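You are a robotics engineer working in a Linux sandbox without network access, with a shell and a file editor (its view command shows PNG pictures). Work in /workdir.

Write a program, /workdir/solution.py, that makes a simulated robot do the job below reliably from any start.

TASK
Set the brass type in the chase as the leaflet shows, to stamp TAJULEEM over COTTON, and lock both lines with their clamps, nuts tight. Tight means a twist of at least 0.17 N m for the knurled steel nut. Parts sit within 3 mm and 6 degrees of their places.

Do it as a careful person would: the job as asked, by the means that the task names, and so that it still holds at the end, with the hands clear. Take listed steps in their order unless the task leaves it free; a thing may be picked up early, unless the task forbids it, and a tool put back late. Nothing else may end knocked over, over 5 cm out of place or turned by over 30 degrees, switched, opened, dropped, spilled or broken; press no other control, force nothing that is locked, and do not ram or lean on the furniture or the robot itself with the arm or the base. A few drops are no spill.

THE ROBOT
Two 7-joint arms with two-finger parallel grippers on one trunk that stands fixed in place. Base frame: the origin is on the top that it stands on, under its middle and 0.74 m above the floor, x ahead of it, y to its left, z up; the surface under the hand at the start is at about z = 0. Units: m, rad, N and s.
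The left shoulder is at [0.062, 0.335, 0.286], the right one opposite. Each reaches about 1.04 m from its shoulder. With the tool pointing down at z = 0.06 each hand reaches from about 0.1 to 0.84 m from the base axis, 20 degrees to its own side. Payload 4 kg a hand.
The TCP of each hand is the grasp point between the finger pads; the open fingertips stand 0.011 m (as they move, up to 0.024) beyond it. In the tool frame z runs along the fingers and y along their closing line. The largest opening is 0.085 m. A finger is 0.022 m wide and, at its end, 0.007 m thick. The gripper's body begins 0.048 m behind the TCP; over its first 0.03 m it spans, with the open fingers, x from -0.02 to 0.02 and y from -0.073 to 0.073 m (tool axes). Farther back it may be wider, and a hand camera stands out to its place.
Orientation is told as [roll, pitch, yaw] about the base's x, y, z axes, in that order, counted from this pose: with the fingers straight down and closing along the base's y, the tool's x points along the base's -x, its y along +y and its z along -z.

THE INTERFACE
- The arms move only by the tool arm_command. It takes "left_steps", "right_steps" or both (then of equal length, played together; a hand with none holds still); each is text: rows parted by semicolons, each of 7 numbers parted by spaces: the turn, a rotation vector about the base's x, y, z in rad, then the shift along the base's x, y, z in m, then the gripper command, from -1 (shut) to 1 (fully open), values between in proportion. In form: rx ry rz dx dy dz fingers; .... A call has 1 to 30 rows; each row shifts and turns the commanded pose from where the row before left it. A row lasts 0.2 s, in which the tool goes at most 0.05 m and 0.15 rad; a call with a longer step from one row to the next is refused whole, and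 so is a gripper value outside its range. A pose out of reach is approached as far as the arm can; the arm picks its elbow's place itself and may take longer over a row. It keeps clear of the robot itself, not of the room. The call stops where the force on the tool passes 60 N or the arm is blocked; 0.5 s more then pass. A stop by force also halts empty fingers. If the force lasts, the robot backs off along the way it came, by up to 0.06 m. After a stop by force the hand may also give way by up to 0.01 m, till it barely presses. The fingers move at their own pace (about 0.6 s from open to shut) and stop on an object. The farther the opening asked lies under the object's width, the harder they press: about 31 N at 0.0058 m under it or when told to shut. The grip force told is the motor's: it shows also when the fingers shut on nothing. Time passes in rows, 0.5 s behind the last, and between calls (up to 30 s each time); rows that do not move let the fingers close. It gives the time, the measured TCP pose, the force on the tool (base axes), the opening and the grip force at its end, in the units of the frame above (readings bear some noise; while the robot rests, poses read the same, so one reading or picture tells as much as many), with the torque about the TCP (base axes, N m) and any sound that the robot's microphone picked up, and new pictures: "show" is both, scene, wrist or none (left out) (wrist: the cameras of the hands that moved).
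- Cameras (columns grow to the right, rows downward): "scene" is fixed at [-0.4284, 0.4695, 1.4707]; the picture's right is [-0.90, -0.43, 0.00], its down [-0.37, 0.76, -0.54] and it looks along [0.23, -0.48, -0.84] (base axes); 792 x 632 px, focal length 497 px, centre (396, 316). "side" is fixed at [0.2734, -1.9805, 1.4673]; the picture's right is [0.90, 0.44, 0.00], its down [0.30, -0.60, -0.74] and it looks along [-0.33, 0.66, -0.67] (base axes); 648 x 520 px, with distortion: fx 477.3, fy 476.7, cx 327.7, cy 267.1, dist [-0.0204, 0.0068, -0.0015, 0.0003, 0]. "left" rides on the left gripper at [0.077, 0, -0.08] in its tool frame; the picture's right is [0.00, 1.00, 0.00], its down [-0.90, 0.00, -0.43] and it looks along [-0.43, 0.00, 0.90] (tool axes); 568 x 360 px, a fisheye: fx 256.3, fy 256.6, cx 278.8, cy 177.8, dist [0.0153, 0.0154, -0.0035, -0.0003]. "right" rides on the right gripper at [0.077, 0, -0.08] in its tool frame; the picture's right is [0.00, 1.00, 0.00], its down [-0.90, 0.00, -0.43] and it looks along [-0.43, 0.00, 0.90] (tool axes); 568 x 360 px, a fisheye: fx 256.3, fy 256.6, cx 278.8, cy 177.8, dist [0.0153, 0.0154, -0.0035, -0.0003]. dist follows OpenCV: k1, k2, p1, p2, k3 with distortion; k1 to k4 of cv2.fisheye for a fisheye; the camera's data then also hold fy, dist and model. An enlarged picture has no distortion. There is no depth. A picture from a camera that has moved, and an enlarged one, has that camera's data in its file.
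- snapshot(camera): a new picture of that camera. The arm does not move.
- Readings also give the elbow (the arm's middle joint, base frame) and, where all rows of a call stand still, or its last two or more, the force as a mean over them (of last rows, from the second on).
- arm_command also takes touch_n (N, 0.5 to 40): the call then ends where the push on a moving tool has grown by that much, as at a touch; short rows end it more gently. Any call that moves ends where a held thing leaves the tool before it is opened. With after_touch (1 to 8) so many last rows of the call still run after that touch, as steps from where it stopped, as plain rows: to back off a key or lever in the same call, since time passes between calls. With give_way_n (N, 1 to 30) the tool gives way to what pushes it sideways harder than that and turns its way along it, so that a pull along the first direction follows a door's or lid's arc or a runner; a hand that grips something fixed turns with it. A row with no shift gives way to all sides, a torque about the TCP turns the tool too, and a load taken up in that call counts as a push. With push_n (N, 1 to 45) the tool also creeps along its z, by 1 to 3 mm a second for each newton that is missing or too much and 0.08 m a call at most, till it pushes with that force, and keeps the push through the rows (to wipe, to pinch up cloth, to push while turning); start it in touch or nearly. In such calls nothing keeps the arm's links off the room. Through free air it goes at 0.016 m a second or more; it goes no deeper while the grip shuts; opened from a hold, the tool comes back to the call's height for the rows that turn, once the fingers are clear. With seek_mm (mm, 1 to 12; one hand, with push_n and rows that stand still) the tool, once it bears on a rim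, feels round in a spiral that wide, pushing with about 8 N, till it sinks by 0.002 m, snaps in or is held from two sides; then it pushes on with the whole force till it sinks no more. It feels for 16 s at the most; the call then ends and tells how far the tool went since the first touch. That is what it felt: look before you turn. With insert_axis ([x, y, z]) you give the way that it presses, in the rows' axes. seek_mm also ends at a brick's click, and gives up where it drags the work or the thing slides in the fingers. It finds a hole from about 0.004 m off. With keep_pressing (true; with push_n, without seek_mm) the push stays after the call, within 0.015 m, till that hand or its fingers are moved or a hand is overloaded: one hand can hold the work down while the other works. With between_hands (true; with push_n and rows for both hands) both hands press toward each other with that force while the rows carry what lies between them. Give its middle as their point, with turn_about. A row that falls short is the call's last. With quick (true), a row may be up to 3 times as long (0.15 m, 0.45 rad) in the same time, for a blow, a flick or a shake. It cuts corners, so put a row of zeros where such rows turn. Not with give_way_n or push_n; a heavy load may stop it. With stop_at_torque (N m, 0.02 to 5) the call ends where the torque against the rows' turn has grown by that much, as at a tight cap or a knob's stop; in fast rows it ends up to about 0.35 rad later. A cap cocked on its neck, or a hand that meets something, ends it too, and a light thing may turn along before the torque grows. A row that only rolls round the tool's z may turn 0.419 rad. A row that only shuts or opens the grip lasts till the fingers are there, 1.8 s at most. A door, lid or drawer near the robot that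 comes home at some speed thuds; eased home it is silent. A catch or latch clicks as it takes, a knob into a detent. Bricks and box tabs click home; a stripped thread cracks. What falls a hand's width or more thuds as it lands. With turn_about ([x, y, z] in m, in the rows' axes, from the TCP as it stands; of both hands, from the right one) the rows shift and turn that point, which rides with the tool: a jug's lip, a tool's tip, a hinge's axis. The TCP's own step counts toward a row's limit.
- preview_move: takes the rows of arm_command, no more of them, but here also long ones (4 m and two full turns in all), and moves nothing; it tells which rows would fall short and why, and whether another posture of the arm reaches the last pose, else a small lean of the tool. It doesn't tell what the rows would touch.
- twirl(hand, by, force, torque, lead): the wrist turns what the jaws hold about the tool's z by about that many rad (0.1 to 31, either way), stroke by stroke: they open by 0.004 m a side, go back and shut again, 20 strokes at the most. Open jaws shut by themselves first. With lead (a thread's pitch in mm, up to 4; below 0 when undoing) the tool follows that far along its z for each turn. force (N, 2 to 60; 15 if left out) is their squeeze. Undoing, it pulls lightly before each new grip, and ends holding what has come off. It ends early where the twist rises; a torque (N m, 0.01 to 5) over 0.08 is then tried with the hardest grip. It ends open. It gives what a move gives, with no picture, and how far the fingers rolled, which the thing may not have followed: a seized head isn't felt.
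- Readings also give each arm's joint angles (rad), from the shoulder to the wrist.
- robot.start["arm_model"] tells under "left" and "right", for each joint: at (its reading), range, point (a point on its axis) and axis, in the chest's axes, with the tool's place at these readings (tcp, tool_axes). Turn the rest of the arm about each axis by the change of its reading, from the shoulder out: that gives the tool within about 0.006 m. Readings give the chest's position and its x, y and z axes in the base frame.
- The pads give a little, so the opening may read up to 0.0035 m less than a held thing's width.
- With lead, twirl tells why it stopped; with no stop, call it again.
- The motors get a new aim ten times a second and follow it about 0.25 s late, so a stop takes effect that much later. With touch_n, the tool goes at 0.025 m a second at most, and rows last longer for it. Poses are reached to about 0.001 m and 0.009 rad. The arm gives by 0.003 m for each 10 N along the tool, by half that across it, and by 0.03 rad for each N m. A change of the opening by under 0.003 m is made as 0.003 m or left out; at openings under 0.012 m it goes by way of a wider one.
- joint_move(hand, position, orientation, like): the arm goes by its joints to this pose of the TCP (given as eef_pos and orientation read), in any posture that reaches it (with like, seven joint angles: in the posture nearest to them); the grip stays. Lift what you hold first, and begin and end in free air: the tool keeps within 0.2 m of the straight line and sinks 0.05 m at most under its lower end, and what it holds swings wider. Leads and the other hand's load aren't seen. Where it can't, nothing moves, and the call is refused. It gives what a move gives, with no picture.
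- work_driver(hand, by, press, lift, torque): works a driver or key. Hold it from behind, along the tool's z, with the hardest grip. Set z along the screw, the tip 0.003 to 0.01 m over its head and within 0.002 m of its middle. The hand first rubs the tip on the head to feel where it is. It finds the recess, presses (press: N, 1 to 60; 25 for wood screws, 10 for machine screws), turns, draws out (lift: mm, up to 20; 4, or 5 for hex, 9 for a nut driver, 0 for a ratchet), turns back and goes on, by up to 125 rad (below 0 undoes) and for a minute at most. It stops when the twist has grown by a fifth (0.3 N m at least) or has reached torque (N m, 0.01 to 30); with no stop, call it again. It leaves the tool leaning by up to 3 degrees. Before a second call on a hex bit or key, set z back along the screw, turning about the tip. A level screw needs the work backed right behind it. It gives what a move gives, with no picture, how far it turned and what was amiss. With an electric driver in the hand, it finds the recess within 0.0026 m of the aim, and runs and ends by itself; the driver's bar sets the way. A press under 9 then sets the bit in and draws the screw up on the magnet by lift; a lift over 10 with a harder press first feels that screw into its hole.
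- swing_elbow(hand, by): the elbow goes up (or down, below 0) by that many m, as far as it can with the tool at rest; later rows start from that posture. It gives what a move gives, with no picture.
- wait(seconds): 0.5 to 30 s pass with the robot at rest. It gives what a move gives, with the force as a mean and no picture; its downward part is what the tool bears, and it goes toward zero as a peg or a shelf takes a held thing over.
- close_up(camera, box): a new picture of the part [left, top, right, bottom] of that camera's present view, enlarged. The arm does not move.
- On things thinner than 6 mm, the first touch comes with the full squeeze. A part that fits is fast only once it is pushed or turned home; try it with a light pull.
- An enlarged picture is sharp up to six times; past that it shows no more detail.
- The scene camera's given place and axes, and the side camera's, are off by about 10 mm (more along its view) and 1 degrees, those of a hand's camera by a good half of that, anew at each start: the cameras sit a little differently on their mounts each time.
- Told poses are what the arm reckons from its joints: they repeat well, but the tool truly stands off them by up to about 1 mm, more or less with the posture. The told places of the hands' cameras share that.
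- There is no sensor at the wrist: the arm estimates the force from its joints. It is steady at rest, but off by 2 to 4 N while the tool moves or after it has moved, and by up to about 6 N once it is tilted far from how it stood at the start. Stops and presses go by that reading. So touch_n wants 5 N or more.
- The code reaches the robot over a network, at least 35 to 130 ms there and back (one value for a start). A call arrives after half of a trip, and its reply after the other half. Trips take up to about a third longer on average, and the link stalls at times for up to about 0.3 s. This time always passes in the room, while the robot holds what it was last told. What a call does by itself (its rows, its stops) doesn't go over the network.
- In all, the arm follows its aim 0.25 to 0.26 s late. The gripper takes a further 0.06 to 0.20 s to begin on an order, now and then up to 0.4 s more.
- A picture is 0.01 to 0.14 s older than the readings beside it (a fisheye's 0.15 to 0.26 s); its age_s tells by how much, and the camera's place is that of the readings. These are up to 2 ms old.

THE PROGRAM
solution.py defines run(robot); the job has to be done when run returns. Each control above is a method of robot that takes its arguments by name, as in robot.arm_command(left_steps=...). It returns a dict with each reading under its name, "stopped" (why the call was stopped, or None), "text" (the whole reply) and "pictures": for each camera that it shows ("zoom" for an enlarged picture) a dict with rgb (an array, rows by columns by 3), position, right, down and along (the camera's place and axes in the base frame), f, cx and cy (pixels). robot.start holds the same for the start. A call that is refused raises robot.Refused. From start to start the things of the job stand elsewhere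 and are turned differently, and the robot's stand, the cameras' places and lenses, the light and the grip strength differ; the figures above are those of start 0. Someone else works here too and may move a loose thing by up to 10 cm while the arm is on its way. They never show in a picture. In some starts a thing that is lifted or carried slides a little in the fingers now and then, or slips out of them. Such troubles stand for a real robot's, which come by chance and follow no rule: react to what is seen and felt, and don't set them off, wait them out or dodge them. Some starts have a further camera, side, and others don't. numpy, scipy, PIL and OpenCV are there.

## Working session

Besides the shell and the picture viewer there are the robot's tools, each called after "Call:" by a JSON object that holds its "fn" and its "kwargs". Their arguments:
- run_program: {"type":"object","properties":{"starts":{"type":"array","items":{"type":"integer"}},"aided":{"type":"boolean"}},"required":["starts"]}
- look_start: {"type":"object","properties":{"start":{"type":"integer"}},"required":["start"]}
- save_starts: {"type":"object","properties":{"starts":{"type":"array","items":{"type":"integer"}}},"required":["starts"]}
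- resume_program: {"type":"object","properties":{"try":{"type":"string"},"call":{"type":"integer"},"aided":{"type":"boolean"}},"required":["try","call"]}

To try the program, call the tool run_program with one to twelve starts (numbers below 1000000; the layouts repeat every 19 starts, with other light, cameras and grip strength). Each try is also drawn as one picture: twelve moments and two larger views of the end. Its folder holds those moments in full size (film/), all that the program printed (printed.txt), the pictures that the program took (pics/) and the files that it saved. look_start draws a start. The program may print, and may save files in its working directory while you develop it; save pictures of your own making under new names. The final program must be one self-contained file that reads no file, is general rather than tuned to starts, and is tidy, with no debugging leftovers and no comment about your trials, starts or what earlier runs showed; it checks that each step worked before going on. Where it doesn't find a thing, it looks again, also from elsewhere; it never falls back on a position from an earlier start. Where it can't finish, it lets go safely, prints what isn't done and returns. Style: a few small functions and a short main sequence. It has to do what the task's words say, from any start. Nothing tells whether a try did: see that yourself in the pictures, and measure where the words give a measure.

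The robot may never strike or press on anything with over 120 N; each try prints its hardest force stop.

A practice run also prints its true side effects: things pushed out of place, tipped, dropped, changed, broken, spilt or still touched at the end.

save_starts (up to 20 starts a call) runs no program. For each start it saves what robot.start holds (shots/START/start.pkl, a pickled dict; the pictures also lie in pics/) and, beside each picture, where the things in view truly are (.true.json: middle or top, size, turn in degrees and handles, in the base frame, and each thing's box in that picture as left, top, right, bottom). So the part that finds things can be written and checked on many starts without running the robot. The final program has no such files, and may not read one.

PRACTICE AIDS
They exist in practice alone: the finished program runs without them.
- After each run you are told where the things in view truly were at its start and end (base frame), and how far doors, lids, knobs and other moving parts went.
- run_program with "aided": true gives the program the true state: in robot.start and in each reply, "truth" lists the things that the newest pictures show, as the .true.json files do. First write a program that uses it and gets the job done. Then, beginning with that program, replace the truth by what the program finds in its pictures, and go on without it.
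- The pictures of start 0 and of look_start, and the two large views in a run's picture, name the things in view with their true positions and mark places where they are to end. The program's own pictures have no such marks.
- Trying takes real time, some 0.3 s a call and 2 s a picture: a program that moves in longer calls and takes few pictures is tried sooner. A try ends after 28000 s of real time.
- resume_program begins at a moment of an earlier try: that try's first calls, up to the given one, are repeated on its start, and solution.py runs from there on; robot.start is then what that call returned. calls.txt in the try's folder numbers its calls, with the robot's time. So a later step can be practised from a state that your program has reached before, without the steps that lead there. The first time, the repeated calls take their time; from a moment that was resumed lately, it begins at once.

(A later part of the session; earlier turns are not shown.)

```bash
cd /workdir && cat src/c_arm.py src/d_view.py
```

```text
# ---------------------------------------------------------------- arms

UPPER_ARM, FOREARM, HAND = 0.42, 0.314, 0.31
LENS = np.array([0.077, 0, -0.08])
WIDEST = 0.085


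def tip_reach(opening):
    """How far the fingertips stand beyond the TCP."""
    return np.interp(opening, [0.021, 0.03, 0.042, 0.06, WIDEST], [0.0243, 0.0236, 0.0223, 0.0188, 0.0107])


def finger_boxes(opening):
    y, z = opening / 2, tip_reach(opening)
    side = np.array([[[-0.011, y, z - 0.04], [0.011, y + 0.008, z]],
                     [[-0.018, y + 0.004, -0.06], [0.018, max(y + 0.03, 0.06), z - 0.036]]])
    return np.concatenate([side, np.sort(side * [1, -1, 1], axis=1)])


def lean_and_yaw(pose):
    axis = np.cross(-EZ, pose[:3, 2])
    lean = axis / (norm(axis) + 1e-12) * np.arccos(np.clip(-pose[2, 2], -1, 1))
    return lean, yaw_of(frame(turn=-lean) @ pose @ DOWN)


class Arm:
    def __init__(self, robot, name):
        self.robot, self.name = robot, name
        model = robot.start['arm_model'][name]
        self.shoulder = np.add(robot.start['chest position'], model['point'][1])
        self.roll_sign = np.sign(np.dot(model['axis'][6], model['tool_axes'][2]))
        self.camera_fix, self.bench_colour = np.eye(4), np.float32([4.5, 4.66, 4.52])
        self.grip, self.parked, self.usable = WIDEST, False, True
        self.read(robot.start)
        self.aim = self.pose
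        self.lens = robot.start['pictures'][name]
        self.mount = inv(self.pose) @ camera_pose(self.lens)

    def read(self, reply):
        name = self.name
        turn = Rotation.from_euler('xyz', reply[name + '_orientation']).as_rotvec()
        self.pose = frame(reply[name + '_eef_pos'], turn) @ DOWN
        self.opening = reply[name + '_grip_width']
        self.force = np.array(reply[name + '_contact_force'])  # DEV
        self.twist = -self.pose[:3, 2] @ reply[name + '_wrist_torque']
        self.joints = reply[name + '_joint angles']
        self.roll = self.roll_sign * self.joints[6]
        return reply

    def posture(self, poses):
        """Stretch of the arm, bend of the wrist and roll of the hand, with the elbow up."""
        z, y = poses[..., :3, 2], poses[..., :3, 1]
        out = poses[..., :3, 3] - HAND * z - self.shoulder
        stretch, radius = norm(out, axis=-1), norm(out[..., :2], axis=-1)
        cosine = (stretch ** 2 + FOREARM ** 2 - UPPER_ARM ** 2) / (2 * stretch * FOREARM)
        slope = np.arctan2(out[..., 2], radius) - np.arccos(np.clip(cosine, -1, 1))
        forearm = out * [1, 1, 0] * (np.cos(slope) / radius)[..., None] + np.sin(slope)[..., None] * EZ
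        hinge = np.cross(z, forearm)
        bend = np.arccos(np.clip((z * forearm).sum(-1), -1, 1))
        return stretch, bend, np.arctan2((np.cross(hinge, y) * z).sum(-1), (y * hinge).sum(-1))

    def strain(self, poses):
        """Near 0 for easy poses, 1 and more for poses out of reach."""
        stretch, bend, roll = self.posture(poses)
        return np.max([np.abs((stretch - 0.487) / 0.225) ** 6, np.abs((bend - 1.1) / 0.88) ** 6,
                       np.abs(roll / 2.9) ** 8], axis=0)

    def way(self, start, goal, winding=0):
        """Poses from start to goal that keep the wrist away from the shoulder."""
        s = np.linspace(0, 1, 80)[:, None]
        (lean0, yaw0), (lean1, yaw1) = lean_and_yaw(start), lean_and_yaw(goal)
        yaw = yaw0 + s * (wrapped(yaw1 - yaw0) + 2 * np.pi * winding)
        poses = np.tile(DOWN, (len(s), 1, 1))
        turns = Rotation.from_rotvec(lean0 + s * (lean1 - lean0)) * Rotation.from_rotvec(yaw * EZ)
        poses[:, :3, :3] = turns.as_matrix() @ DOWN[:3, :3]
        line = start[:3, 3] + s * (goal[:3, 3] - start[:3, 3])
        out = (line - HAND * poses[:, :3, 2] - self.shoulder) * [1, 1, 0]
        radius = norm(out, axis=1, keepdims=True)
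        least = radius[0] + s * (radius[-1] - radius[0])
        poses[:, :3, 3] = line + out * np.maximum(np.minimum(least, 0.29) / radius - 1, 0)
        return poses

    def wound_way(self, start, goal, roll):
        """The way to goal on which the last joint stays clear of its ends, and its strain."""
        best = None
        for winding in (0, -1, 1):
            poses = self.way(start, goal, winding)
            rolls = np.unwrap(self.posture(poses)[2])
            rolls += 2 * np.pi * np.round((roll - rolls[0]) / (2 * np.pi))
            if best is None or abs(rolls[-1]) < best[0]:
                best = abs(rolls[-1]), poses
        return best[1]

    def steps(self, poses, pace):
        """Cuts a path that begins at the commanded pose into steps that the arm accepts."""
        poses = np.concatenate([[self.aim], poses])
        turns = Rotation.from_matrix(poses[:, :3, :3])
        length = np.maximum((turns[1:] * turns[:-1].inv()).magnitude() / 0.135,
                            norm(np.diff(poses[:, :3, 3], axis=0), axis=1) / pace)
        along = np.r_[0, np.cumsum(length + 1e-9)]
        cuts = np.linspace(0, along[-1], int(along[-1]) + 2)[1:]
        places = np.array([np.interp(cuts, along, p) for p in poses[:, :3, 3].T]).T
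        return [frame(place, turn) for place, turn in zip(places, Slerp(along, turns)(cuts).as_rotvec())]

    def command(self, steps, **options):
        """One call that goes through the steps; tells whether the hand came to the last."""
        fingers = np.clip(2 * self.grip / WIDEST - 1, -1, 1)
        rows = [(*turn_of(b @ inv(a)), *(b - a)[:3, 3], fingers) for a, b in zip([self.aim, *steps], steps)]
        text = ';'.join(' '.join(f'{value:.5f}' for value in row) for row in rows)
        reply = self.read(self.robot.arm_command(**{self.name + '_steps': text}, **options))
        arrived = not reply['stopped'] and near(self.pose, steps[-1], 0.01, 0.05)
        self.aim = steps[-1] if arrived else self.pose
        if self.grip == 0 and self.opening < 5 * MM:
            raise Trouble('the fingers are empty')
        return arrived

    def follow(self, poses, pace=0.045, rest=1, **options):
        steps = self.steps(poses, pace) + [poses[-1]] * rest
        return all(self.command(steps[first:first + 30], **options) for first in range(0, len(steps), 30))

    def feel(self, direction, distance):
        """Creeps on until the hand lags behind its aim; tells whether it met something within the distance."""
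        for _ in range(round(distance / (1.2 * MM))):
            self.follow([frame(1.2 * MM * direction) @ self.aim])
            if (self.aim - self.pose)[:3, 3] @ direction > 1.5 * MM:
                return True
        return False

    def settle(self, goal):
        """In free air: learns how far the hand rests from its aim, and makes up for a large miss."""
        for _ in range(2):
            if near(self.pose, goal, 1.3 * MM, 0.012) or not near(self.pose, goal, 0.04, 0.2):
                break
            self.aim = self.pose
            self.follow([goal], rest=2)
        miss = inv(self.aim) @ self.pose
        share = 0.3 if near(self.pose, goal, 2.5 * MM, 0.025) else 1
        self.aim = self.aim @ frame(share * miss[:3, 3], share * turn_of(miss))
        return share < 1

    def untwist(self, goal):
        """Goes by the joints to a high pose, with the elbow up and the wrist unwound."""
        angles = Rotation.from_matrix((goal @ DOWN)[:3, :3]).as_euler('xyz')
        with contextlib.suppress(self.robot.Refused):
            self.read(self.robot.joint_move(hand=self.name, position=goal[:3, 3].tolist(), orientation=angles.tolist(),
                                            like=[0, 0.1, 0, 1, 0, 1.3, 0]))
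            self.aim = self.pose

        self.grip = opening
        self.command([self.aim])

    def view(self, point=None, radius=0.0):
        """A picture from the hand: all of it, or enlarged round a point."""
        if point is None:
            return View(self, self.robot.snapshot(camera=self.name)['pictures'][self.name])
        lens, local = self.lens, moved(inv(self.pose @ self.mount @ self.camera_fix), point)
        middle, half = lens_pixels(lens, local), max(lens['f'] * np.arctan(radius / norm(local)), 30)
        size = lens['rgb'].shape[1::-1]
        low, high = np.clip(middle - half, 0, np.subtract(size, 40)), np.clip(middle + half, 40, size)
        reply = self.robot.close_up(camera=self.name, box=[int(v) for v in (*low, *high)])
        return View(self, reply['pictures']['zoom'])


# ---------------------------------------------------------------- pictures

# Log ratios of red and of blue to green, counted from those of the bench.
TINTS = [(BENCH, 0, 0), (STEEL, 0.14, 0.12), (STEEL, 0.13, 0.22), (STEEL, 0.2, 0.05),
         (BLUE, -0.08, 0.43), (BLUE, -0.02, 0.3), (WOOD, 0.32, -0.08), (WOOD, 0.37, -0.19), (WOOD, 0.43, -0.33),
         (BRASS, 0.23, -0.24), (BRASS, 0.2, -0.5), (BRASS, 0.3, -0.55), (BRASS, 0.3, -0.85), (BRASS, 0.6, -1.1),
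         (OTHER, 0.8, 0.05), (OTHER, 0.47, -0.56)]


def camera_pose(picture):
    pose = frame(picture['position'])
    pose[:3, :3] = Rotation.from_matrix(np.c_[picture['right'], picture['down'], picture['along']]).as_matrix()
    return pose


def lens_pixels(picture, local):
    """Where points, given in the camera's frame, show in the picture."""
    if picture.get('model') == 'fisheye':
        side = np.hypot(local[..., :1], local[..., 1:2]) + 1e-9
        angle = np.arctan2(side, local[..., 2:])
        scale = angle * (1 + sum(k * angle ** (2 * i + 2) for i, k in enumerate(picture['dist']))) / side
    else:
        scale = 1 / np.maximum(local[..., 2:], 1e-4)
    return local[..., :2] * scale * [picture['f'], picture.get('fy', picture['f'])] + [picture['cx'], picture['cy']]


def sampled(image, pixels, mode=cv2.INTER_LINEAR):
    flat = np.clip(pixels.reshape(-1, 2), -9, 9999).astype(np.float32)
    padded = np.resize(flat, (len(flat) // 1024 + 1, 1024, 2))
    values = cv2.remap(image, padded, None, mode).reshape(-1, *image.shape[2:])
    return values[:len(flat)].reshape(pixels.shape[:-1] + image.shape[2:])


class View:
    def __init__(self, arm, picture):
        self.arm, self.picture, self.told = arm, picture, camera_pose(picture)
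        self.tool, self.fingers = arm.pose, finger_boxes(arm.opening)
        rgb = cv2.GaussianBlur(picture['rgb'].astype(np.float32), (0, 0), 0.8)
        self.image = np.log(rgb + 10)
        red, green, blue = cv2.split(self.image)
        greenish = (green - red > 0.08) & (green - blue > -0.03) & (green > 3.7)
        if greenish.mean() > 0.03:
            arm.bench_colour = np.median(self.image[greenish], axis=0)
        red, green, blue = cv2.split(self.image - arm.bench_colour)
        self.light, self.red, self.blue = green, red - green, blue - green
        nearest = np.argmin([(self.red - r) ** 2 + (self.blue - b) ** 2 for _, r, b in TINTS], axis=0)
        self.material = np.uint8([material for material, _, _ in TINTS])[nearest]

    @property
    def pose(self):
        return self.told @ self.arm.camera_fix

    def on_level(self, point, height):
        """Where the line of sight through a point reaches a height."""
        eye = self.pose[:3, 3]
        return eye + (point - eye) * (height - eye[2]) / (point[2] - eye[2])

    def pixels(self, points):
        return lens_pixels(self.picture, moved(inv(self.pose), points))

    def at(self, image, points):
        return sampled(image, self.pixels(points))

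    def material_at(self, points):
        return sampled(self.material, self.pixels(points), cv2.INTER_NEAREST)

    def lowness(self):
        """2 where the bench shows, 1 where a tray does, 0 for all else."""
        width = int(2.5 * MM * self.picture['f'] / self.pose[2, 3]) | 1
        lowness = np.uint8(2 * (self.material == BENCH) + (self.material == WOOD))
        return cv2.morphologyEx(lowness, cv2.MORPH_CLOSE, np.ones((width, width)))


def plan_points(pose, half_x, half_y, step):
    """Points of a pose's xy plane, as rows and columns."""
    xs, ys = (np.arange(-round(half / step), round(half / step) + 1) * step for half in (half_x, half_y))
    return moved(pose, grid(ys, xs, [0.0])[:, [1, 0, 2]]).reshape(len(ys), len(xs), 3)
```

```bash
cd /workdir && cat src/e_fit.py src/e_parts.py src/e_qfallen.py
```

```text
# ---------------------------------------------------------------- fitting shapes to pictures

def showing(view, pose, shape, covers=()):
    """Which of a shape's edge points the view can see."""
    eye, points = view.pose[:3, 3], moved(pose, shape.points)
    size = view.image.shape[1::-1]
    seen = (np.abs(view.pixels(points) - np.divide(size, 2)) < np.divide(size, 2) - 8).all(1)
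    inner = shape.blocks + np.array([[1], [-1]]) * 0.15 * MM
    for place, blocks in [(pose, inner), (view.tool, view.fingers), *covers]:
        seen &= ~crosses(moved(inv(place), eye), moved(inv(place), points), blocks)
    return seen


def edge_marks(view, pose, shape, blur, covers=()):
    """For each visible edge point, the nearest edge in the picture and how distinct it is."""
    seen = showing(view, pose, shape, covers)
    points = moved(pose, shape.points[seen])
    pixels = view.pixels(points)
    along = view.pixels(points + MM * shape.tangents[seen] @ pose[:3, :3].T) - pixels
    along /= norm(along, axis=1, keepdims=True) + 1e-9
    across = along[:, ::-1] * [1, -1]
    scale = view.picture['f'] / moved(inv(view.pose), points)[:, 2]
    width = np.maximum(blur * scale, 1.0)
    steps = np.linspace(-2.5, 2.5, 17)
    line = pixels[:, None] + across[:, None] * (width[:, None] * steps)[..., None]
    profile = sum(sampled(view.image, line + along[:, None] * k) for k in (-1.5, 0, 1.5)) / 3
    steps = (steps[1:] + steps[:-1]) / 2
    energy = (np.diff(profile, axis=1) ** 2).sum(-1) * np.exp(-steps ** 2 / 2)
    total = energy.sum(1) + 1e-9
    target = pixels + across * (width * (energy @ steps) / total)[:, None]
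    return shape.points[seen], across / scale[:, None], target, total / (total + 0.002)


def edge_share(view, pose, shape, covers=()):
    """How much of the shape's visible edges the picture bears out."""
    points, across, target, trust = edge_marks(view, pose, shape, 0.3 * MM, covers)
    miss = ((view.pixels(moved(pose, points)) - target) * across).sum(1)
    return (trust * np.exp(-(miss / (0.2 * MM)) ** 2)).sum() / (len(points) + 1)


def align(shape, views, placed, spread, blurs, covers=()):
    """Finds the numbers x for which the shape's edges meet those in the views.

    placed(x, view) gives the shape's pose as that view reckons it; spread is the size that x may have.
    """
    x = np.zeros(len(spread))
    for blur in np.multiply(blurs, MM):
        marks = [edge_marks(view, placed(x, view), shape, blur, covers) for view in views]

        def misses(y):
            return np.concatenate([((view.pixels(moved(placed(y, view), points)) - target) * across).sum(1) / blur
                                   for view, (points, across, target, _) in zip(views, marks)])

        trust = 0.1 * np.concatenate([mark[3] for mark in marks])
        miss = misses(x)
        slope = np.array([misses(x + 1e-3 * step) - miss for step in np.diag(spread)]).T / 1e-3
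        step = np.zeros(len(x))
        for _ in range(4):
            weighed = slope.T * trust / (1 + (2 * (miss + slope @ step)) ** 2)
            step = -np.linalg.solve(weighed @ slope + np.eye(len(x)), weighed @ miss + x / spread)
        x = x + step * spread
    return x


# ---------------------------------------------------------------- finding the parts

BENCH_TOP = 1 * MM
SURE = 0.6    # least score of a fit that is believed
# How far a fit may shift and turn a part, along and about the part's own axes.
LOOSE = np.array([3 * MM, 3 * MM, 3 * MM, 0.2, 0.2, 0.2])
SLIGHT = np.array([2 * MM, 2 * MM, 2 * MM, 0.004, 0.004, 0.004])
GRIPPED = np.array([2 * MM, 1 * MM, 3 * MM, 0.01, 0.2, 0.01])


class Part:
    """A shape at a pose, known by one of its faces."""

    def __init__(self, face, pose, score=0.0, views=()):
        self.face, self.shape, self.name = face, face.shape, face.shape.name
        self.pose, self.score, self.views = pose, score, list(views)

    @property
    def middle(self):
        return moved(self.pose, self.shape.middle)

    def rank(self):
        """A letter that reads well comes before a plain patch, and one that reads badly after it."""
        return -self.score - (self.score - 0.76) * self.face.lettered


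def match(face, view, plane, reach, turns=1):
    """The best place and turn, on a plane, for a face's pattern in a picture."""
    pixel = face.PIXEL * MM
    room = face.half + round(reach / pixel)
    radius = int(norm(room)) + 1
    image = view.light if face.lettered else np.float32(view.material == face.shape.material)
    flat = cv2.GaussianBlur(view.at(image, plan_points(plane, radius * pixel, radius * pixel, pixel)), (0, 0), 0.8)
    found = []
    for angle in np.arange(turns) * 2 * np.pi / turns:
        turn = frame(turn=angle * EZ)
        warp = np.c_[turn[:2, :2], radius - turn[:2, :2] @ room]
        patch = cv2.warpAffine(flat, warp, 2 * room + 1, flags=cv2.INTER_LINEAR | cv2.WARP_INVERSE_MAP)
        inner = np.s_[face.half[1]:-face.half[1], face.half[0]:-face.half[0]]
        mean, square = (cv2.blur(values, 2 * face.half + 1)[inner] for values in (patch, patch ** 2))
        scores = cv2.matchTemplate(patch, face.pattern, cv2.TM_CCORR) / np.sqrt(square - mean ** 2 + 0.01)
        _, score, _, corner = cv2.minMaxLoc(scores)
        found.append((score, angle, *(corner + face.half - room) * pixel))
    score, angle, x, y = max(found)
    return Part(face, plane @ frame(turn=angle * EZ) @ frame([x, y, 0]) @ inv(face.pose), score)


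def guesses(view, point, material, reach):
    """What a patch of some material, seen from above at a point, may be: the likeliest first."""
    found = []
    for face in FACES:
        if face.shape.material == material:
            found.append(match(face, view, frame(view.on_level(point, face.height + 4 * MM)), reach, turns=60))
    return sorted(found, key=Part.rank)


def spot(view, middle, radius, covers=()):
    """The parts that show in a picture from above round a point, other than the covered ones."""
    points = plan_points(frame([*middle[:2], 0.018]), radius, radius, MM / 2)
    shown, found = view.material.copy(), []
    for pose, blocks in covers:
        corners = grid(*np.transpose([blocks.min((0, 1)) - 2 * MM, blocks.max((0, 1)) + 2 * MM]))
        cv2.fillConvexPoly(shown, cv2.convexHull(np.int32(view.pixels(moved(pose, corners)))), UNSEEN)
    materials = sampled(shown, view.pixels(points), cv2.INTER_NEAREST)
    for material in (BRASS, STEEL, BLUE):
        mask = cv2.morphologyEx(np.uint8(materials == material), cv2.MORPH_OPEN, np.ones((3, 3)))
        mask = cv2.morphologyEx(mask, cv2.MORPH_CLOSE, np.ones((5, 5)))
        _, _, sizes, centres = cv2.connectedComponentsWithStats(mask)
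        for size, (column, row) in zip(sizes[1:], np.int32(centres[1:])):
            if 150 < size[4] < 8000 and max(size[2:4]) < 150:
                found.append(guesses(view, points[row, column], material, 12 * MM)[0])
    return distinct([part for part in found if part.rank() < -0.65])


def distinct(parts):
    """Keeps the best of the sightings of each thing."""
    kept = []
    for part in sorted(parts, key=Part.rank):
        if all(norm((part.middle - other.middle)[:2]) > 16 * MM for other in kept):
            kept.append(part)
    return kept


def fitted(part, views, spread=LOOSE, covers=(), on_bench=True, shake=0.8 * MM):
    """The part moved so that its edges meet those in the views, and rated by how well they do."""
    shape, face = part.shape, part.face
    centre = part.pose @ frame(shape.middle)

    def placed(x, view):
        shift = np.r_[0, 0, 0, x[6:]].reshape(-1, 3)[views.index(view)]
        return frame(shift) @ centre @ frame(x[:3], x[3:6]) @ frame(-shape.middle)

    spread = np.r_[spread, np.full(3 * len(views) - 3, shake)]
    x = align(shape, views, placed, spread, (1.5, 1.5, 1, 1, 0.6, 0.6, 0.4, 0.3, 0.25), covers)
    poses = [placed(x, view) for view in views]
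    edges = np.mean([edge_share(view, pose, shape, covers) for view, pose in zip(views, poses)])
    patterns = [match(face, view, pose @ face.pose, MM / 2).score for view, pose in zip(views, poses)
                if (face.lettered or on_bench) and faces_camera(pose @ face.pose, view)]
    return Part(face, poses[0], (edges + max(patterns, default=edges - 0.2)) / 2 if face.lettered or on_bench else edges, views)


def faces_camera(plane, view):
    sight = (view.pose - plane)[:3, 3]
    return plane[:3, 2] @ sight > 0.3 * norm(sight)


def settled(part):
    """A part that is nearly flat on the bench is taken to be quite so."""
    up = part.pose[2, :3]
    axis = np.round(up)
    if up @ axis < 0.992 or abs(norm(axis) - 1) > 0.1:
        return part
    pose = frame(turn=np.cross(part.pose[:3, :3] @ axis, EZ)) @ part.pose
    pose[:3, 3] += part.middle - moved(pose, part.shape.middle)
    gap = moved(pose, part.shape.corners)[:, 2].min() - BENCH_TOP
    if gap < 4 * MM:
        top = moved(pose, part.face.pose[:3, 3])
        part.pose = frame(part.views[0].on_level(top, top[2] - gap) - top) @ pose
    return part


def identify(views, point, material):
    """The part that two close pictures show at a point; the first is taken from above."""
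    found = guesses(views[0], point, material, 12 * MM)
    tried = []
    for guess in found[:6]:
        if guess.score > 0.5 and guess.rank() < found[0].rank() + 0.15:
            top = guess.pose @ guess.face.pose
            heights = guess.face.height + np.arange(1, 26, 2) * MM
            planes = [frame(views[0].on_level(top[:3, 3], z), turn_of(top)) for z in heights]
            best = np.argmax([match(guess.face, views[1], plane, MM).score for plane in planes])
            for k in {best} if material == BRASS else {best, 0, 4}:
                tried.append(settled(fitted(Part(guess.face, planes[k] @ inv(guess.face.pose)), views)))
    return max(tried, key=lambda part: part.score, default=None)


def sides(block):
    """The planes of a fallen sort's four upright sides."""
    for angle in np.arange(4) * np.pi / 2:
        side = frame(turn=angle * EZ)
        out = np.abs(side[:3, 0]) @ block.shape.size / 2 + 0.7 * MM
        yield block.pose @ side @ frame([out, 0, block.shape.high[2] - 8 * MM], np.pi / 2 * EY)


def read_sides(block, view):
    """The sort that a block is, if a picture shows its letter on one side."""
    found = [match(face, view, plane, 7 * MM, turns=4)
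             for plane in sides(block) if faces_camera(plane, view) for face in FACES if face.lettered]
    found = [part for part in sorted(found, key=Part.rank)[:5] if part.score > 0.55]
    tried = [fitted(fitted(part, [view]), block.views + [view]) for part in found]
    return max([settled(part) for part in tried if part.score > SURE], key=lambda part: part.score, default=None)


# ---------------------------------------------------------------- finding a part that lies any way up

BINS = 12    # directions of edges that are told apart


def edge_maps(image):
    """For each direction, how plainly an edge runs that way near each point; at half the picture's size."""
    dx, dy = (cv2.Sobel(image, -1, *order).reshape(*image.shape[:2], -1) / 8 for order in [(1, 0), (0, 1)])
    xx, xy, yy = (cv2.GaussianBlur((a * b).sum(-1), (0, 0), 0.8) for a, b in [(dx, dx), (dx, dy), (dy, dy)])
    maps = [((s * s * xx - 2 * s * c * xy + c * c * yy) / (xx + yy + 5e-5)) ** 8
            for c, s in np.float32(circle(0, 0, 1, 2 * BINS)[:BINS])]
    return np.array([cv2.GaussianBlur(cv2.dilate(values, np.ones((3, 3))), (0, 0), 1)[::2, ::2] for values in maps])


def edge_pixels(view, pose, shape, seen):
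    """Where some of a shape's edge points show, and the edge's run at each."""
    points = moved(pose, shape.points[seen])
    pixels = view.pixels(points)
    return pixels, view.pixels(points + MM * shape.tangents[seen] @ pose[:3, :3].T) - pixels


def bin_of(angles):
    return np.int32(np.round(angles * BINS / np.pi)) % BINS


def new_edges(view, known):
    """Edge maps of a picture, with the edges of the known things toned down."""
    drawing = np.zeros(view.image.shape[:2], np.uint8)
    for shape, pose in known:
        pixels, runs = edge_pixels(view, pose, shape, showing(view, pose, shape, [(p, s.blocks) for s, p in known if p is not pose]))
        lines = np.int32(16 * np.stack([pixels - shape.step / 2 * runs, pixels + shape.step / 2 * runs], 1))
        cv2.polylines(drawing, lines, False, 255, 1, cv2.LINE_AA, 4)
    return edge_maps(view.image) * (1 - 0.75 * edge_maps(cv2.GaussianBlur(drawing / np.float32(255), (0, 0), 0.8)))


def outlook_turns(shape, count=340):
    """Turns that show a shape from every side that makes a difference."""
    heights, angles = 1 - (2 * np.arange(count) + 1) / count, np.arange(count) * 2.39996
    sights = np.c_[np.sqrt(1 - heights ** 2)[:, None] * np.c_[np.cos(angles), np.sin(angles)], heights]
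    firsts = np.argmax([sights @ pose[:3, :3] @ [0.8, 0.5, 0.3] for pose in shape.alike], axis=0) == 0
    return [frame(turn=Rotation.align_vectors([EZ], [sight])[0].as_rotvec()) @ frame(-shape.middle) for sight in sights[firsts]]


def outline_matches(view, maps, shape, area):
    """Poses, with the middle at one of the area's points, in which the shape's edges meet new ones in one picture."""
    depth, size = np.median(moved(inv(view.pose), area)[:, 2]), maps.shape[1:]
    scale = view.picture['f'] / depth / 2
    edge = int(scale * norm(shape.size) / 2) + 3
    columns, rows = np.clip(np.int32(view.pixels(area).T / 2), 0, np.c_[size[::-1],].reshape(2, 1) - 1)
    levels = np.pad(np.uint8(4.5 * maps), [(0, 0), (edge, edge), (edge, edge)])[:, rows.min():, columns.min():]
    windows = np.lib.stride_tricks.sliding_window_view(levels, (np.ptp(rows) + 1, np.ptp(columns) + 1), (1, 2))
    found = []
    for turn in outlook_turns(shape):
        eye = moved(inv(turn), -depth * EZ)
        seen = np.flatnonzero(~crosses(eye, shape.points, shape.blocks + np.array([[1], [-1]]) * 0.15 * MM))
        seen = seen[np.linspace(0, len(seen) - 1, 48).astype(int)]
        points, runs = moved(turn, shape.points[seen]), shape.tangents[seen] @ turn[:2, :3].T
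        offsets = scale * (points[:, 0] + 1j * points[:, 1]) * depth / (depth + points[:, 2])
        for angle in np.arange(4 * BINS) * np.pi / (2 * BINS):
            at = offsets * np.exp(1j * angle) + (edge + 0.5) * (1 + 1j)
            bins = bin_of(np.arctan2(runs[:, 1], runs[:, 0]) + angle)
            sums = windows[bins, np.int32(at.imag), np.int32(at.real)].sum(0, dtype=np.uint8)[rows - rows.min(), columns - columns.min()]
            found.append((sums.max(), sums.argmax(), angle, turn))
    poses = []
    for _, index, angle, turn in sorted(found, key=lambda item: -int(item[0]))[:200]:
        ray = moved(inv(view.pose), area[index])
        poses.append(view.pose @ frame(ray, np.cross(EZ, ray / norm(ray))) @ frame(turn=angle * EZ) @ turn)
    return poses


def edge_support(views, maps, shape, pose, shifts):
    """How much of the shape's edges lie on new edges in the pictures, for each of some shifts of its pose."""
    shares = []
    for view, values in zip(views, maps):
        seen = showing(view, pose, shape)
        runs = edge_pixels(view, pose, shape, seen)[1]
        pixels = np.clip(np.int32(view.pixels(moved(pose, shape.points[seen]) + shifts[:, None]) / 2 + 0.5), 0, np.subtract(values.shape[:0:-1], 1))
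        shares.append(values[bin_of(np.arctan2(runs[:, 1], runs[:, 0])), pixels[..., 1], pixels[..., 0]].sum(1) / (seen.sum() + 10))
    return np.mean(shares, axis=0)


def locate(shape, views, known, area):
    """The likeliest pose of a shape that lies over an area, among known things, from pictures of several sides."""
    maps = [new_edges(view, known) for view in views]
    covers = [(pose, thing.blocks) for thing, pose in known]
    inside = shape.cloud[within(shape.cloud, shape.blocks, -2 * MM)][::5]

    def clear(points):
        return np.mean(np.any([within(moved(inv(pose), points), blocks) for pose, blocks in covers], axis=0), axis=-1) < 0.06

    tries = []
    for view, values in zip(views, maps):
        for pose in outline_matches(view, values, shape, area):
            middle = moved(pose, shape.middle)
            shifts = np.array([view.on_level(middle, z) - middle for z in np.arange(6, 46, 1.5) * MM])
            support = edge_support(views, maps, shape, pose, shifts) * clear(moved(pose, inside) + shifts[:, None])
            tries.append((support.max(), frame(shifts[support.argmax()]) @ pose))
    parts = [fitted(Part(shape.faces[0], pose), views, covers=covers, on_bench=False, shake=0.2 * MM) for _, pose in sorted(tries, key=lambda item: -item[0])[:20]]
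    for part in parts:
        part.edges = part.score  # DEV
        part.score = edge_support(views, maps, shape, part.pose, np.zeros((1, 3)))[0] * clear(moved(part.pose, inside))
    return sorted(parts, key=lambda part: -part.score)
```

```bash
cd /workdir && cat src/f_room.py src/g_search.py
```

```text
# ---------------------------------------------------------------- getting about

SWEEP = 0.062    # fingertips clear all that lies on the bench at this height of the TCP
LEAFLET = 0.21, 0.29, 1.75    # half width, height and slope
TRAY_WALL = 0.011
LOOK = 0.17      # distance of a close look
HAND_POINTS = np.r_[
    grid([-0.011, 0.011], [-0.025, 0.025], [0.02]), grid([-0.02, 0.02], [-0.07, 0, 0.07], [-0.02, -0.07]),
    grid([0.06, 0.1], [-0.025, 0.025], [-0.06, -0.1]), grid([0.09], [-0.05, 0.05], [-0.15, -0.19]),
    [(x, y, z) for x, y in circle(0, 0, 0.045, 6) for z in (-0.1, -0.2, -0.33)]]


class Room:
    """The two arms and the tall things that they have to keep away from."""

    def __init__(self, robot):
        self.robot = robot
        self.arms = [Arm(robot, name) for name in ('left', 'right')]
        self.middle = self.leaflet = self.chase = None
        self.sightings, self.locked, self.load = [], [], None
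        self.doubt, self.chance = 0.0, np.random.default_rng(0)

    def clearance(self, poses):
        """How far the hand is, in each pose, from the leaflet, the robot's columns and the work place's borders."""
        points = all_moved(poses, HAND_POINTS)
        x, y, z = np.moveaxis(moved(inv(self.middle), points), -1, 0)
        side, back, up = np.moveaxis(moved(inv(self.leaflet), points), -1, 0)
        gaps = [np.max([np.abs(side) - LEAFLET[0], (up - LEAFLET[2] * back) / 2, z - LEAFLET[1]], axis=0),
                np.max([0.54 - x, (z - LEAFLET[2] * (y - 0.07)) / 2, z - LEAFLET[1]], axis=0),
                np.maximum(0.49 - x, z - 0.07), x + 0.6, 0.38 - y, points[..., 0] + 0.1,
                norm(points[..., :2], axis=-1) - np.where(z < 0.15, 0.065, 0.045)]
        gaps += [norm(points[..., :2] - arm.shoulder[:2], axis=-1) - 0.055 for arm in self.arms]
        return np.min(gaps, axis=(0, 2))

    def covers(self, chase):
        """The parts that are in their places, as poses and blocks."""
        return [(chase @ slot, shape.blocks) for shape, slot in self.locked]

    def free(self, points, views):
        """Which points are in open air: above everything, or with bare bench or tray showing behind them."""
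        free = points[..., 2] > 0.08
        points = points[~free]
        height = points[..., 2] - BENCH_TOP
        lowness = np.max([sampled(view.lowness, view.pixels(points), cv2.INTER_NEAREST) for view in views], axis=0)
        tallest = np.where(moved(inv(self.middle), points)[..., 0] > 0.46, 0.08, 0.04)
        floor = np.choose(lowness, [tallest, TRAY_WALL, 0])
        on_chase = (np.abs(moved(inv(self.chase), points)[..., :2]) < CHASE.high[:2] + 4 * MM).all(-1)
        free[~free] = (height > np.where(on_chase, 0, floor) + 1.2 * MM) & self.clear_of_chase(points, self.chase, 1.2 * MM)
        return free

    def clear_of_chase(self, points, chase, margin):
        solids = [(chase, CHASE.blocks), *self.covers(chase)]
        return ~np.any([within(moved(inv(pose), points), blocks, margin) for pose, blocks in solids], axis=0)

    def effort(self, arm, poses):
        """What it costs to bring the hand to each pose; 9 and more where it can't be done."""
        strain, gap = arm.strain(poses), self.clearance(poses)
        turn = np.arccos(np.clip((np.einsum('nij,ij->n', poses[:, :3, :3], arm.pose[:3, :3]) - 1) / 2, -1, 1))
        lean, barred = np.arccos(np.clip(-poses[:, 2, 2], -1, 1)), (strain > 1) | (gap < 0.004) | (not arm.usable)
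        return (9 * barred + 0.5 * np.minimum(strain, 1) + 15 * np.maximum(0.03 - gap, 0) + np.maximum(lean, 3 * lean - 1.6)
                + (0.4 if arm.parked else 0.07 * turn))

    def route(self, arm, start, goal):
        """The lowest path from one pose to another that is clear and in reach, or None."""
        for height, inward in itertools.product((SWEEP + 0.02, 0.15, 0.23, 0.33), (0, 0.1)):
            above = [start.copy(), goal.copy()]
            for pose in above:
                if pose[2, 3] < height:
                    toward = (arm.shoulder - pose[:3, 3]) * [1, 1, 0]
                    pose[:3, 3] += inward * toward / norm(toward) + (height - pose[2, 3]) * EZ
            roll = arm.roll if start is arm.pose else arm.posture(start)[2]
            path = np.concatenate([arm.way(start, above[0]), arm.wound_way(*above, roll), arm.way(above[1], goal)])
            gap, stretch = self.clearance(path), arm.posture(path)[0]
            if gap.min() > min(0.015, gap[0] - 0.002, gap[-1] - 0.002) and stretch.max() < 0.722:
                return path
        return None

    def park(self, arm):
        goal = frame(arm.shoulder * [1, 1, 0] + [0.52, 0, 0.66], -0.8 * EY) @ frame(turn=np.pi * EZ) @ DOWN
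        path = self.route(arm, arm.pose, goal)
        if path is None or not arm.follow(path, rest=0):
            arm.follow([frame(max(0.45 - arm.pose[2, 3], 0) * EZ) @ arm.pose])
        if arm.pose[2, 3] < 0.4:
            raise Trouble(f'the {arm.name} arm could not get out of the way')
        arm.untwist(goal)
        arm.parked = True

    def travel(self, arm, goal):
        """Brings one hand to a pose in free air, after parking the other; tells whether it got there."""
        for other in self.arms:
            if other is not arm and not other.parked:
                self.park(other)
        for again in (False, True):
            if (again or abs(arm.joints[2]) > 1.3) and not self.load:
                self.park(arm)
            path, last = self.route(arm, arm.pose, goal), arm.parked or self.load
            if path is not None:
                arm.parked = False
                arm.follow(path, rest=2)
                if arm.settle(goal):
                    return True
            if last:
                break
        return False

    def look(self, point, distance, radius, cost, arms=None):
        """An enlarged picture of a point; cost(rays, poses) rates the lines of sight."""
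        poses = LOOKING.copy()
        rays = np.einsum('nij,nj->ni', poses[:, :3, :3], SIGHTS)
        poses[:, :3, 3] = point - distance * rays - poses[:, :3, :3] @ LENS
        lowest = (poses[:, 2, :3] @ HAND_POINTS.T).min(1) + poses[:, 2, 3]
        arms = arms or self.arms
        costs = np.array([self.effort(arm, poses) + cost(rays, poses) + 9 * (lowest < 0.05) for arm in arms])
        for _ in range(6):
            which, best = np.unravel_index(costs.argmin(), costs.shape)
            arms[which].grip = WIDEST
            if costs[which, best] < 9 and self.travel(arms[which], poses[best]):
                return arms[which].view(point, radius)
            costs[which, norm(poses[:, :3, 3] - poses[best, :3, 3], axis=1) < 0.05] = 99
        return None


def looking_poses():
    """Turns of the tool, each with a line of sight in the tool's frame that passes above the fingers."""
    leans = [(0, 0, 0)] + [(size * np.cos(a), size * np.sin(a), 0) for size in (0.3, 0.6) for a in np.arange(8) * np.pi / 4]
    turns = [frame(turn=lean) @ frame(turn=yaw * EZ) @ DOWN for lean in leans for yaw in np.arange(12) * np.pi / 6]
    sights = np.array([(0, 0, 1), (-0.22, 0, 1), (-0.47, 0, 1), (-0.2, 0.45, 1), (-0.2, -0.45, 1)])
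    sights /= norm(sights, axis=1, keepdims=True)
    return np.repeat(turns, len(sights), axis=0), np.tile(sights, (len(turns), 1))


LOOKING, SIGHTS = looking_poses()


def along(direction, weight=2.0):
    return lambda rays, poses: weight * norm(rays - np.divide(direction, norm(direction)), axis=1)


def aside(view, point):
    """Rates lines of sight to a point by how well they pair with that of a view."""
    first = (point - view.pose[:3, 3]) / norm(point - view.pose[:3, 3])
    return lambda rays, poses: 4 * np.abs(norm(rays - first, axis=1) - 0.46) + 1 + rays[:, 2]


# ---------------------------------------------------------------- finding the chase

def chase_in(view):
    """The rough pose of the chase: a grey oblong of its size with bench on both sides."""
    points = plan_points(frame([0.4, 0, RAILS * MM]), 0.5, 0.8, 2 * MM)
    grey = cv2.morphologyEx(np.uint8(view.material_at(points) == STEEL), cv2.MORPH_CLOSE, np.ones((3, 3)))
    grey = cv2.morphologyEx(grey, cv2.MORPH_OPEN, np.ones((15, 15)))
    for outline in cv2.findContours(grey, cv2.RETR_EXTERNAL, cv2.CHAIN_APPROX_SIMPLE)[0]:
        (x, y), size, angle = cv2.minAreaRect(outline)
        if (np.abs(2 * MM * np.sort(size)[::-1] - CHASE.size[:2]) < [0.022, 0.018]).all():
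            pose = frame([*points[round(y), round(x), :2], BENCH_TOP], np.radians(angle + 90 * np.argmax(size)) * EZ)
            beside = moved(pose, grid(np.linspace(-0.08, 0.08, 5), [-0.07, 0.07], [0]))
            if np.mean(view.material_at(beside) == BENCH) > 0.5:
                return pose
    return None


def find_chase(room):
    """Looks for the chase and the leaflet behind it, turning the raised hands until both show."""
    views = []
    for roll in (None, 0, 1.6, -1.6, 2.8, -2.8):
        for arm in room.arms:
            if roll is not None:
                lift = np.clip(0.4 - arm.pose[2, 3], 0, 0.1) * EZ
                arm.follow([frame(s * lift) @ arm.pose @ frame(turn=s * (roll - arm.roll) * EZ) for s in (0.5, 1)])
            views.append(arm.view())
        poses = [pose @ frame(turn=turn * EZ) for pose in map(chase_in, views) if pose is not None for turn in (0, np.pi)]
        score, room.leaflet, room.middle = max(((*find_leaflet(pose, views), pose) for pose in poses),
                                               key=lambda found: found[0], default=(0, None, None))
        if score > 0.7:
            return
    raise Stuck('the chase was not found')


def find_leaflet(middle, views):
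    """Finds the leaflet by its foot, a long straight border of the bench's green behind the chase."""
    step, found = 0.005, []
    x, y = np.meshgrid(np.arange(-49, 50) * step, np.arange(-4, 5) * step)
    pattern = np.where(np.abs(x) < LEAFLET[0], np.sign(y), -1.0 * (y < 0.011)).astype(np.float32)
    for yaw in np.radians(np.arange(-16, 17, 2)):
        plane = middle @ frame([0, 0.15, 0.02], yaw * EZ)
        points = plan_points(plane, 0.55, 0.13, step)
        materials = np.array([view.material_at(points) for view in views])
        covered = np.where((materials == BENCH).any(0), -1, (materials != UNSEEN).any(0)).astype(np.float32)
        _, score, _, (column, row) = cv2.minMaxLoc(cv2.matchTemplate(covered, pattern, cv2.TM_CCORR))
        found.append((score / np.abs(pattern).sum(), frame(points[row + 4, column + 49], yaw_of(plane) * EZ)))
    return max(found, key=lambda pair: pair[0])


def calibrate(room, arm):
    """Finds how the hand's camera sits on its mount, and where the chase is, from pictures all round it."""
    start = room.middle if room.chase is None else room.chase
    bearing = np.arctan2(*(start[:3, 3] - arm.shoulder)[1::-1])
    views = []
    for yaw, side, lean, distance in [(0.9, 0, 0, 0.19), (2, 1, 0, 0.27), (3.1, 0, 0.6, 0.24), (4.2, -1, 0, 0.22),
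                                      (5.3, 0, 0.3, 0.2)]:
        turn = (frame(turn=(bearing + yaw) * EZ) @ frame(turn=-lean * EY) @ DOWN)[:3, :3]
        sight = along(turn @ [-0.22, 0.45 * side, 1])
        views.append(room.look(moved(start, [0, 0, RAILS * MM]), distance, 0.125, arms=[arm],
                               cost=lambda rays, poses: sight(rays, poses) + 2 * norm(poses[:, :3, :3] - turn, axis=(1, 2))))
    views = [view for view in views if view]

    def placed(x, view):
        return view.pose @ frame(x[:3], x[3:6]) @ inv(view.pose) @ start @ frame([x[6], x[7], 0], x[8] * EZ)

    if len(views) < 3:
        return False
    blurs = np.repeat([8, 6, 4, 3, 2, 1.4, 1, 0.6, 0.4, 0.3], 2)
    x = align(CHASE, views, placed, np.repeat([0.006, 0.012, 0.01, 0.05], [3, 3, 2, 1]), blurs)
    arm.camera_fix = arm.camera_fix @ inv(frame(x[:3], x[3:6]))
    poses = [start @ frame([x[6], x[7], 0], (x[8] + turn) * EZ) for turn in (0, np.pi)]
    fits = [np.mean([chase_seen(view, pose)[1] for view in views]) for pose in poses]
    print(arm.name, 'calibration', np.round(fits, 3), (x[:3] / MM).round(1), np.degrees(x[3:6]).round(2))  # DEV
    if max(fits) > 0.4 and room.chase is None:
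        room.chase = poses[np.argmax(fits)]
    return max(fits) > 0.4


def chase_seen(view, chase, covers=()):
    """Where one view takes the chase to be, and how well it fits there."""
    def placed(x, _):
        return chase @ frame(x[:3], x[3:])

    spread = np.repeat([1.5 * MM, 0.004], 3)
    pose = placed(align(CHASE, [view], placed, spread, (1.5, 1.5, 1, 1, 0.6, 0.4, 0.3, 0.25), covers), view)
    return pose, edge_share(view, pose, CHASE, covers)


# ---------------------------------------------------------------- searching the bench

def survey(room, middles):
    """Notes all the parts that show from high above some points."""
    for middle in middles:
        view = room.look(middle, 0.38, 0.18, along(-EZ))
        if view:
            found = [part for part in spot(view, middle, 0.27, room.covers(room.chase)) if belongs(room, part)]
            room.sightings = distinct(room.sightings + found)


def belongs(room, part):
    x, y, _ = moved(inv(room.middle), part.middle)
    return abs(x) < 0.58 and -0.42 < y < 0.32 and room.clearance(frame(part.middle + 0.03 * EZ)[None] @ DOWN) > -0.06


def tiles(room, xs, ys):
    points = moved(room.middle, np.reshape([(x, y, 0) for k, x in enumerate(xs) for y in ys[::(-1) ** k]], (-1, 3)))
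    return np.maximum(points, [0.14, -9, -9])


def examine(room, sighting):
    """A close look at a thing from above and from aside; a fallen sort is read from all sides."""
    point, radius = sighting.middle, 0.028 + sighting.shape.size[0] / 2
    top = room.look(point, LOOK, radius, along(-EZ))
    if top is None:
        return None
    wide = top.arm.view()
    guess = guesses(top, point, sighting.shape.material, 20 * MM)[0]
    if guess.score < 0.5:
        return None
    second = room.look(guess.middle, LOOK, radius, aside(top, guess.middle), [top.arm])
    part = second and identify([top, second], guess.middle, sighting.shape.material)
    if not part or part.score < SURE:
        return None
    if part.name == 'block':
        looks = (room.look(part.middle, LOOK, radius, along(-plane[:3, 2] - EZ, 4)) for plane in sides(part))
        part = next(filter(None, (read_sides(part, view) for view in looks if view)), part)
    part.views.append(wide)
    return part


def find(room, name):
    """Finds a loose part, or else a fallen sort that can't be read; searches the bench anew if need be."""
    for xs, ys in [((), ()), ((0.39, 0.13, -0.13, -0.39), (-0.19, 0.07)), ((-0.48, -0.25, 0, 0.25, 0.45), (-0.3, -0.07, 0.15))]:
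        survey(room, tiles(room, xs, ys))
        examined, unread = [], []
        while True:
            left = [part for part in room.sightings if part.shape.material == SHAPES[name].material
                    and (part.name == name or not part.views and (xs or part.name == 'block') or part.name == 'block')
                    and all(norm(part.middle - place) > 8 * MM for place in examined)]
            if not left:
                break
            sighting = min(left, key=lambda part: part.rank() + (part.name != name))
            room.sightings.remove(sighting)
            part = examine(room, sighting)
            examined += [thing.middle for thing in (sighting, part) if thing]
            print('examined', sighting.name, sighting.middle.round(3), round(sighting.score, 2), '->', part and (part.name, round(part.score, 2)))  # DEV
            if part is None and sighting.name == name and sighting.score > 0.8:
                survey(room, [sighting.middle])
            if part and part.name == name:
                return part
            if part:
                room.sightings.append(part)
                unread += [part] * (part.name == 'block')
        if unread:
            room.sightings.remove(unread[0])
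            return unread[0]
    raise Stuck(f'no {name} was found')
```

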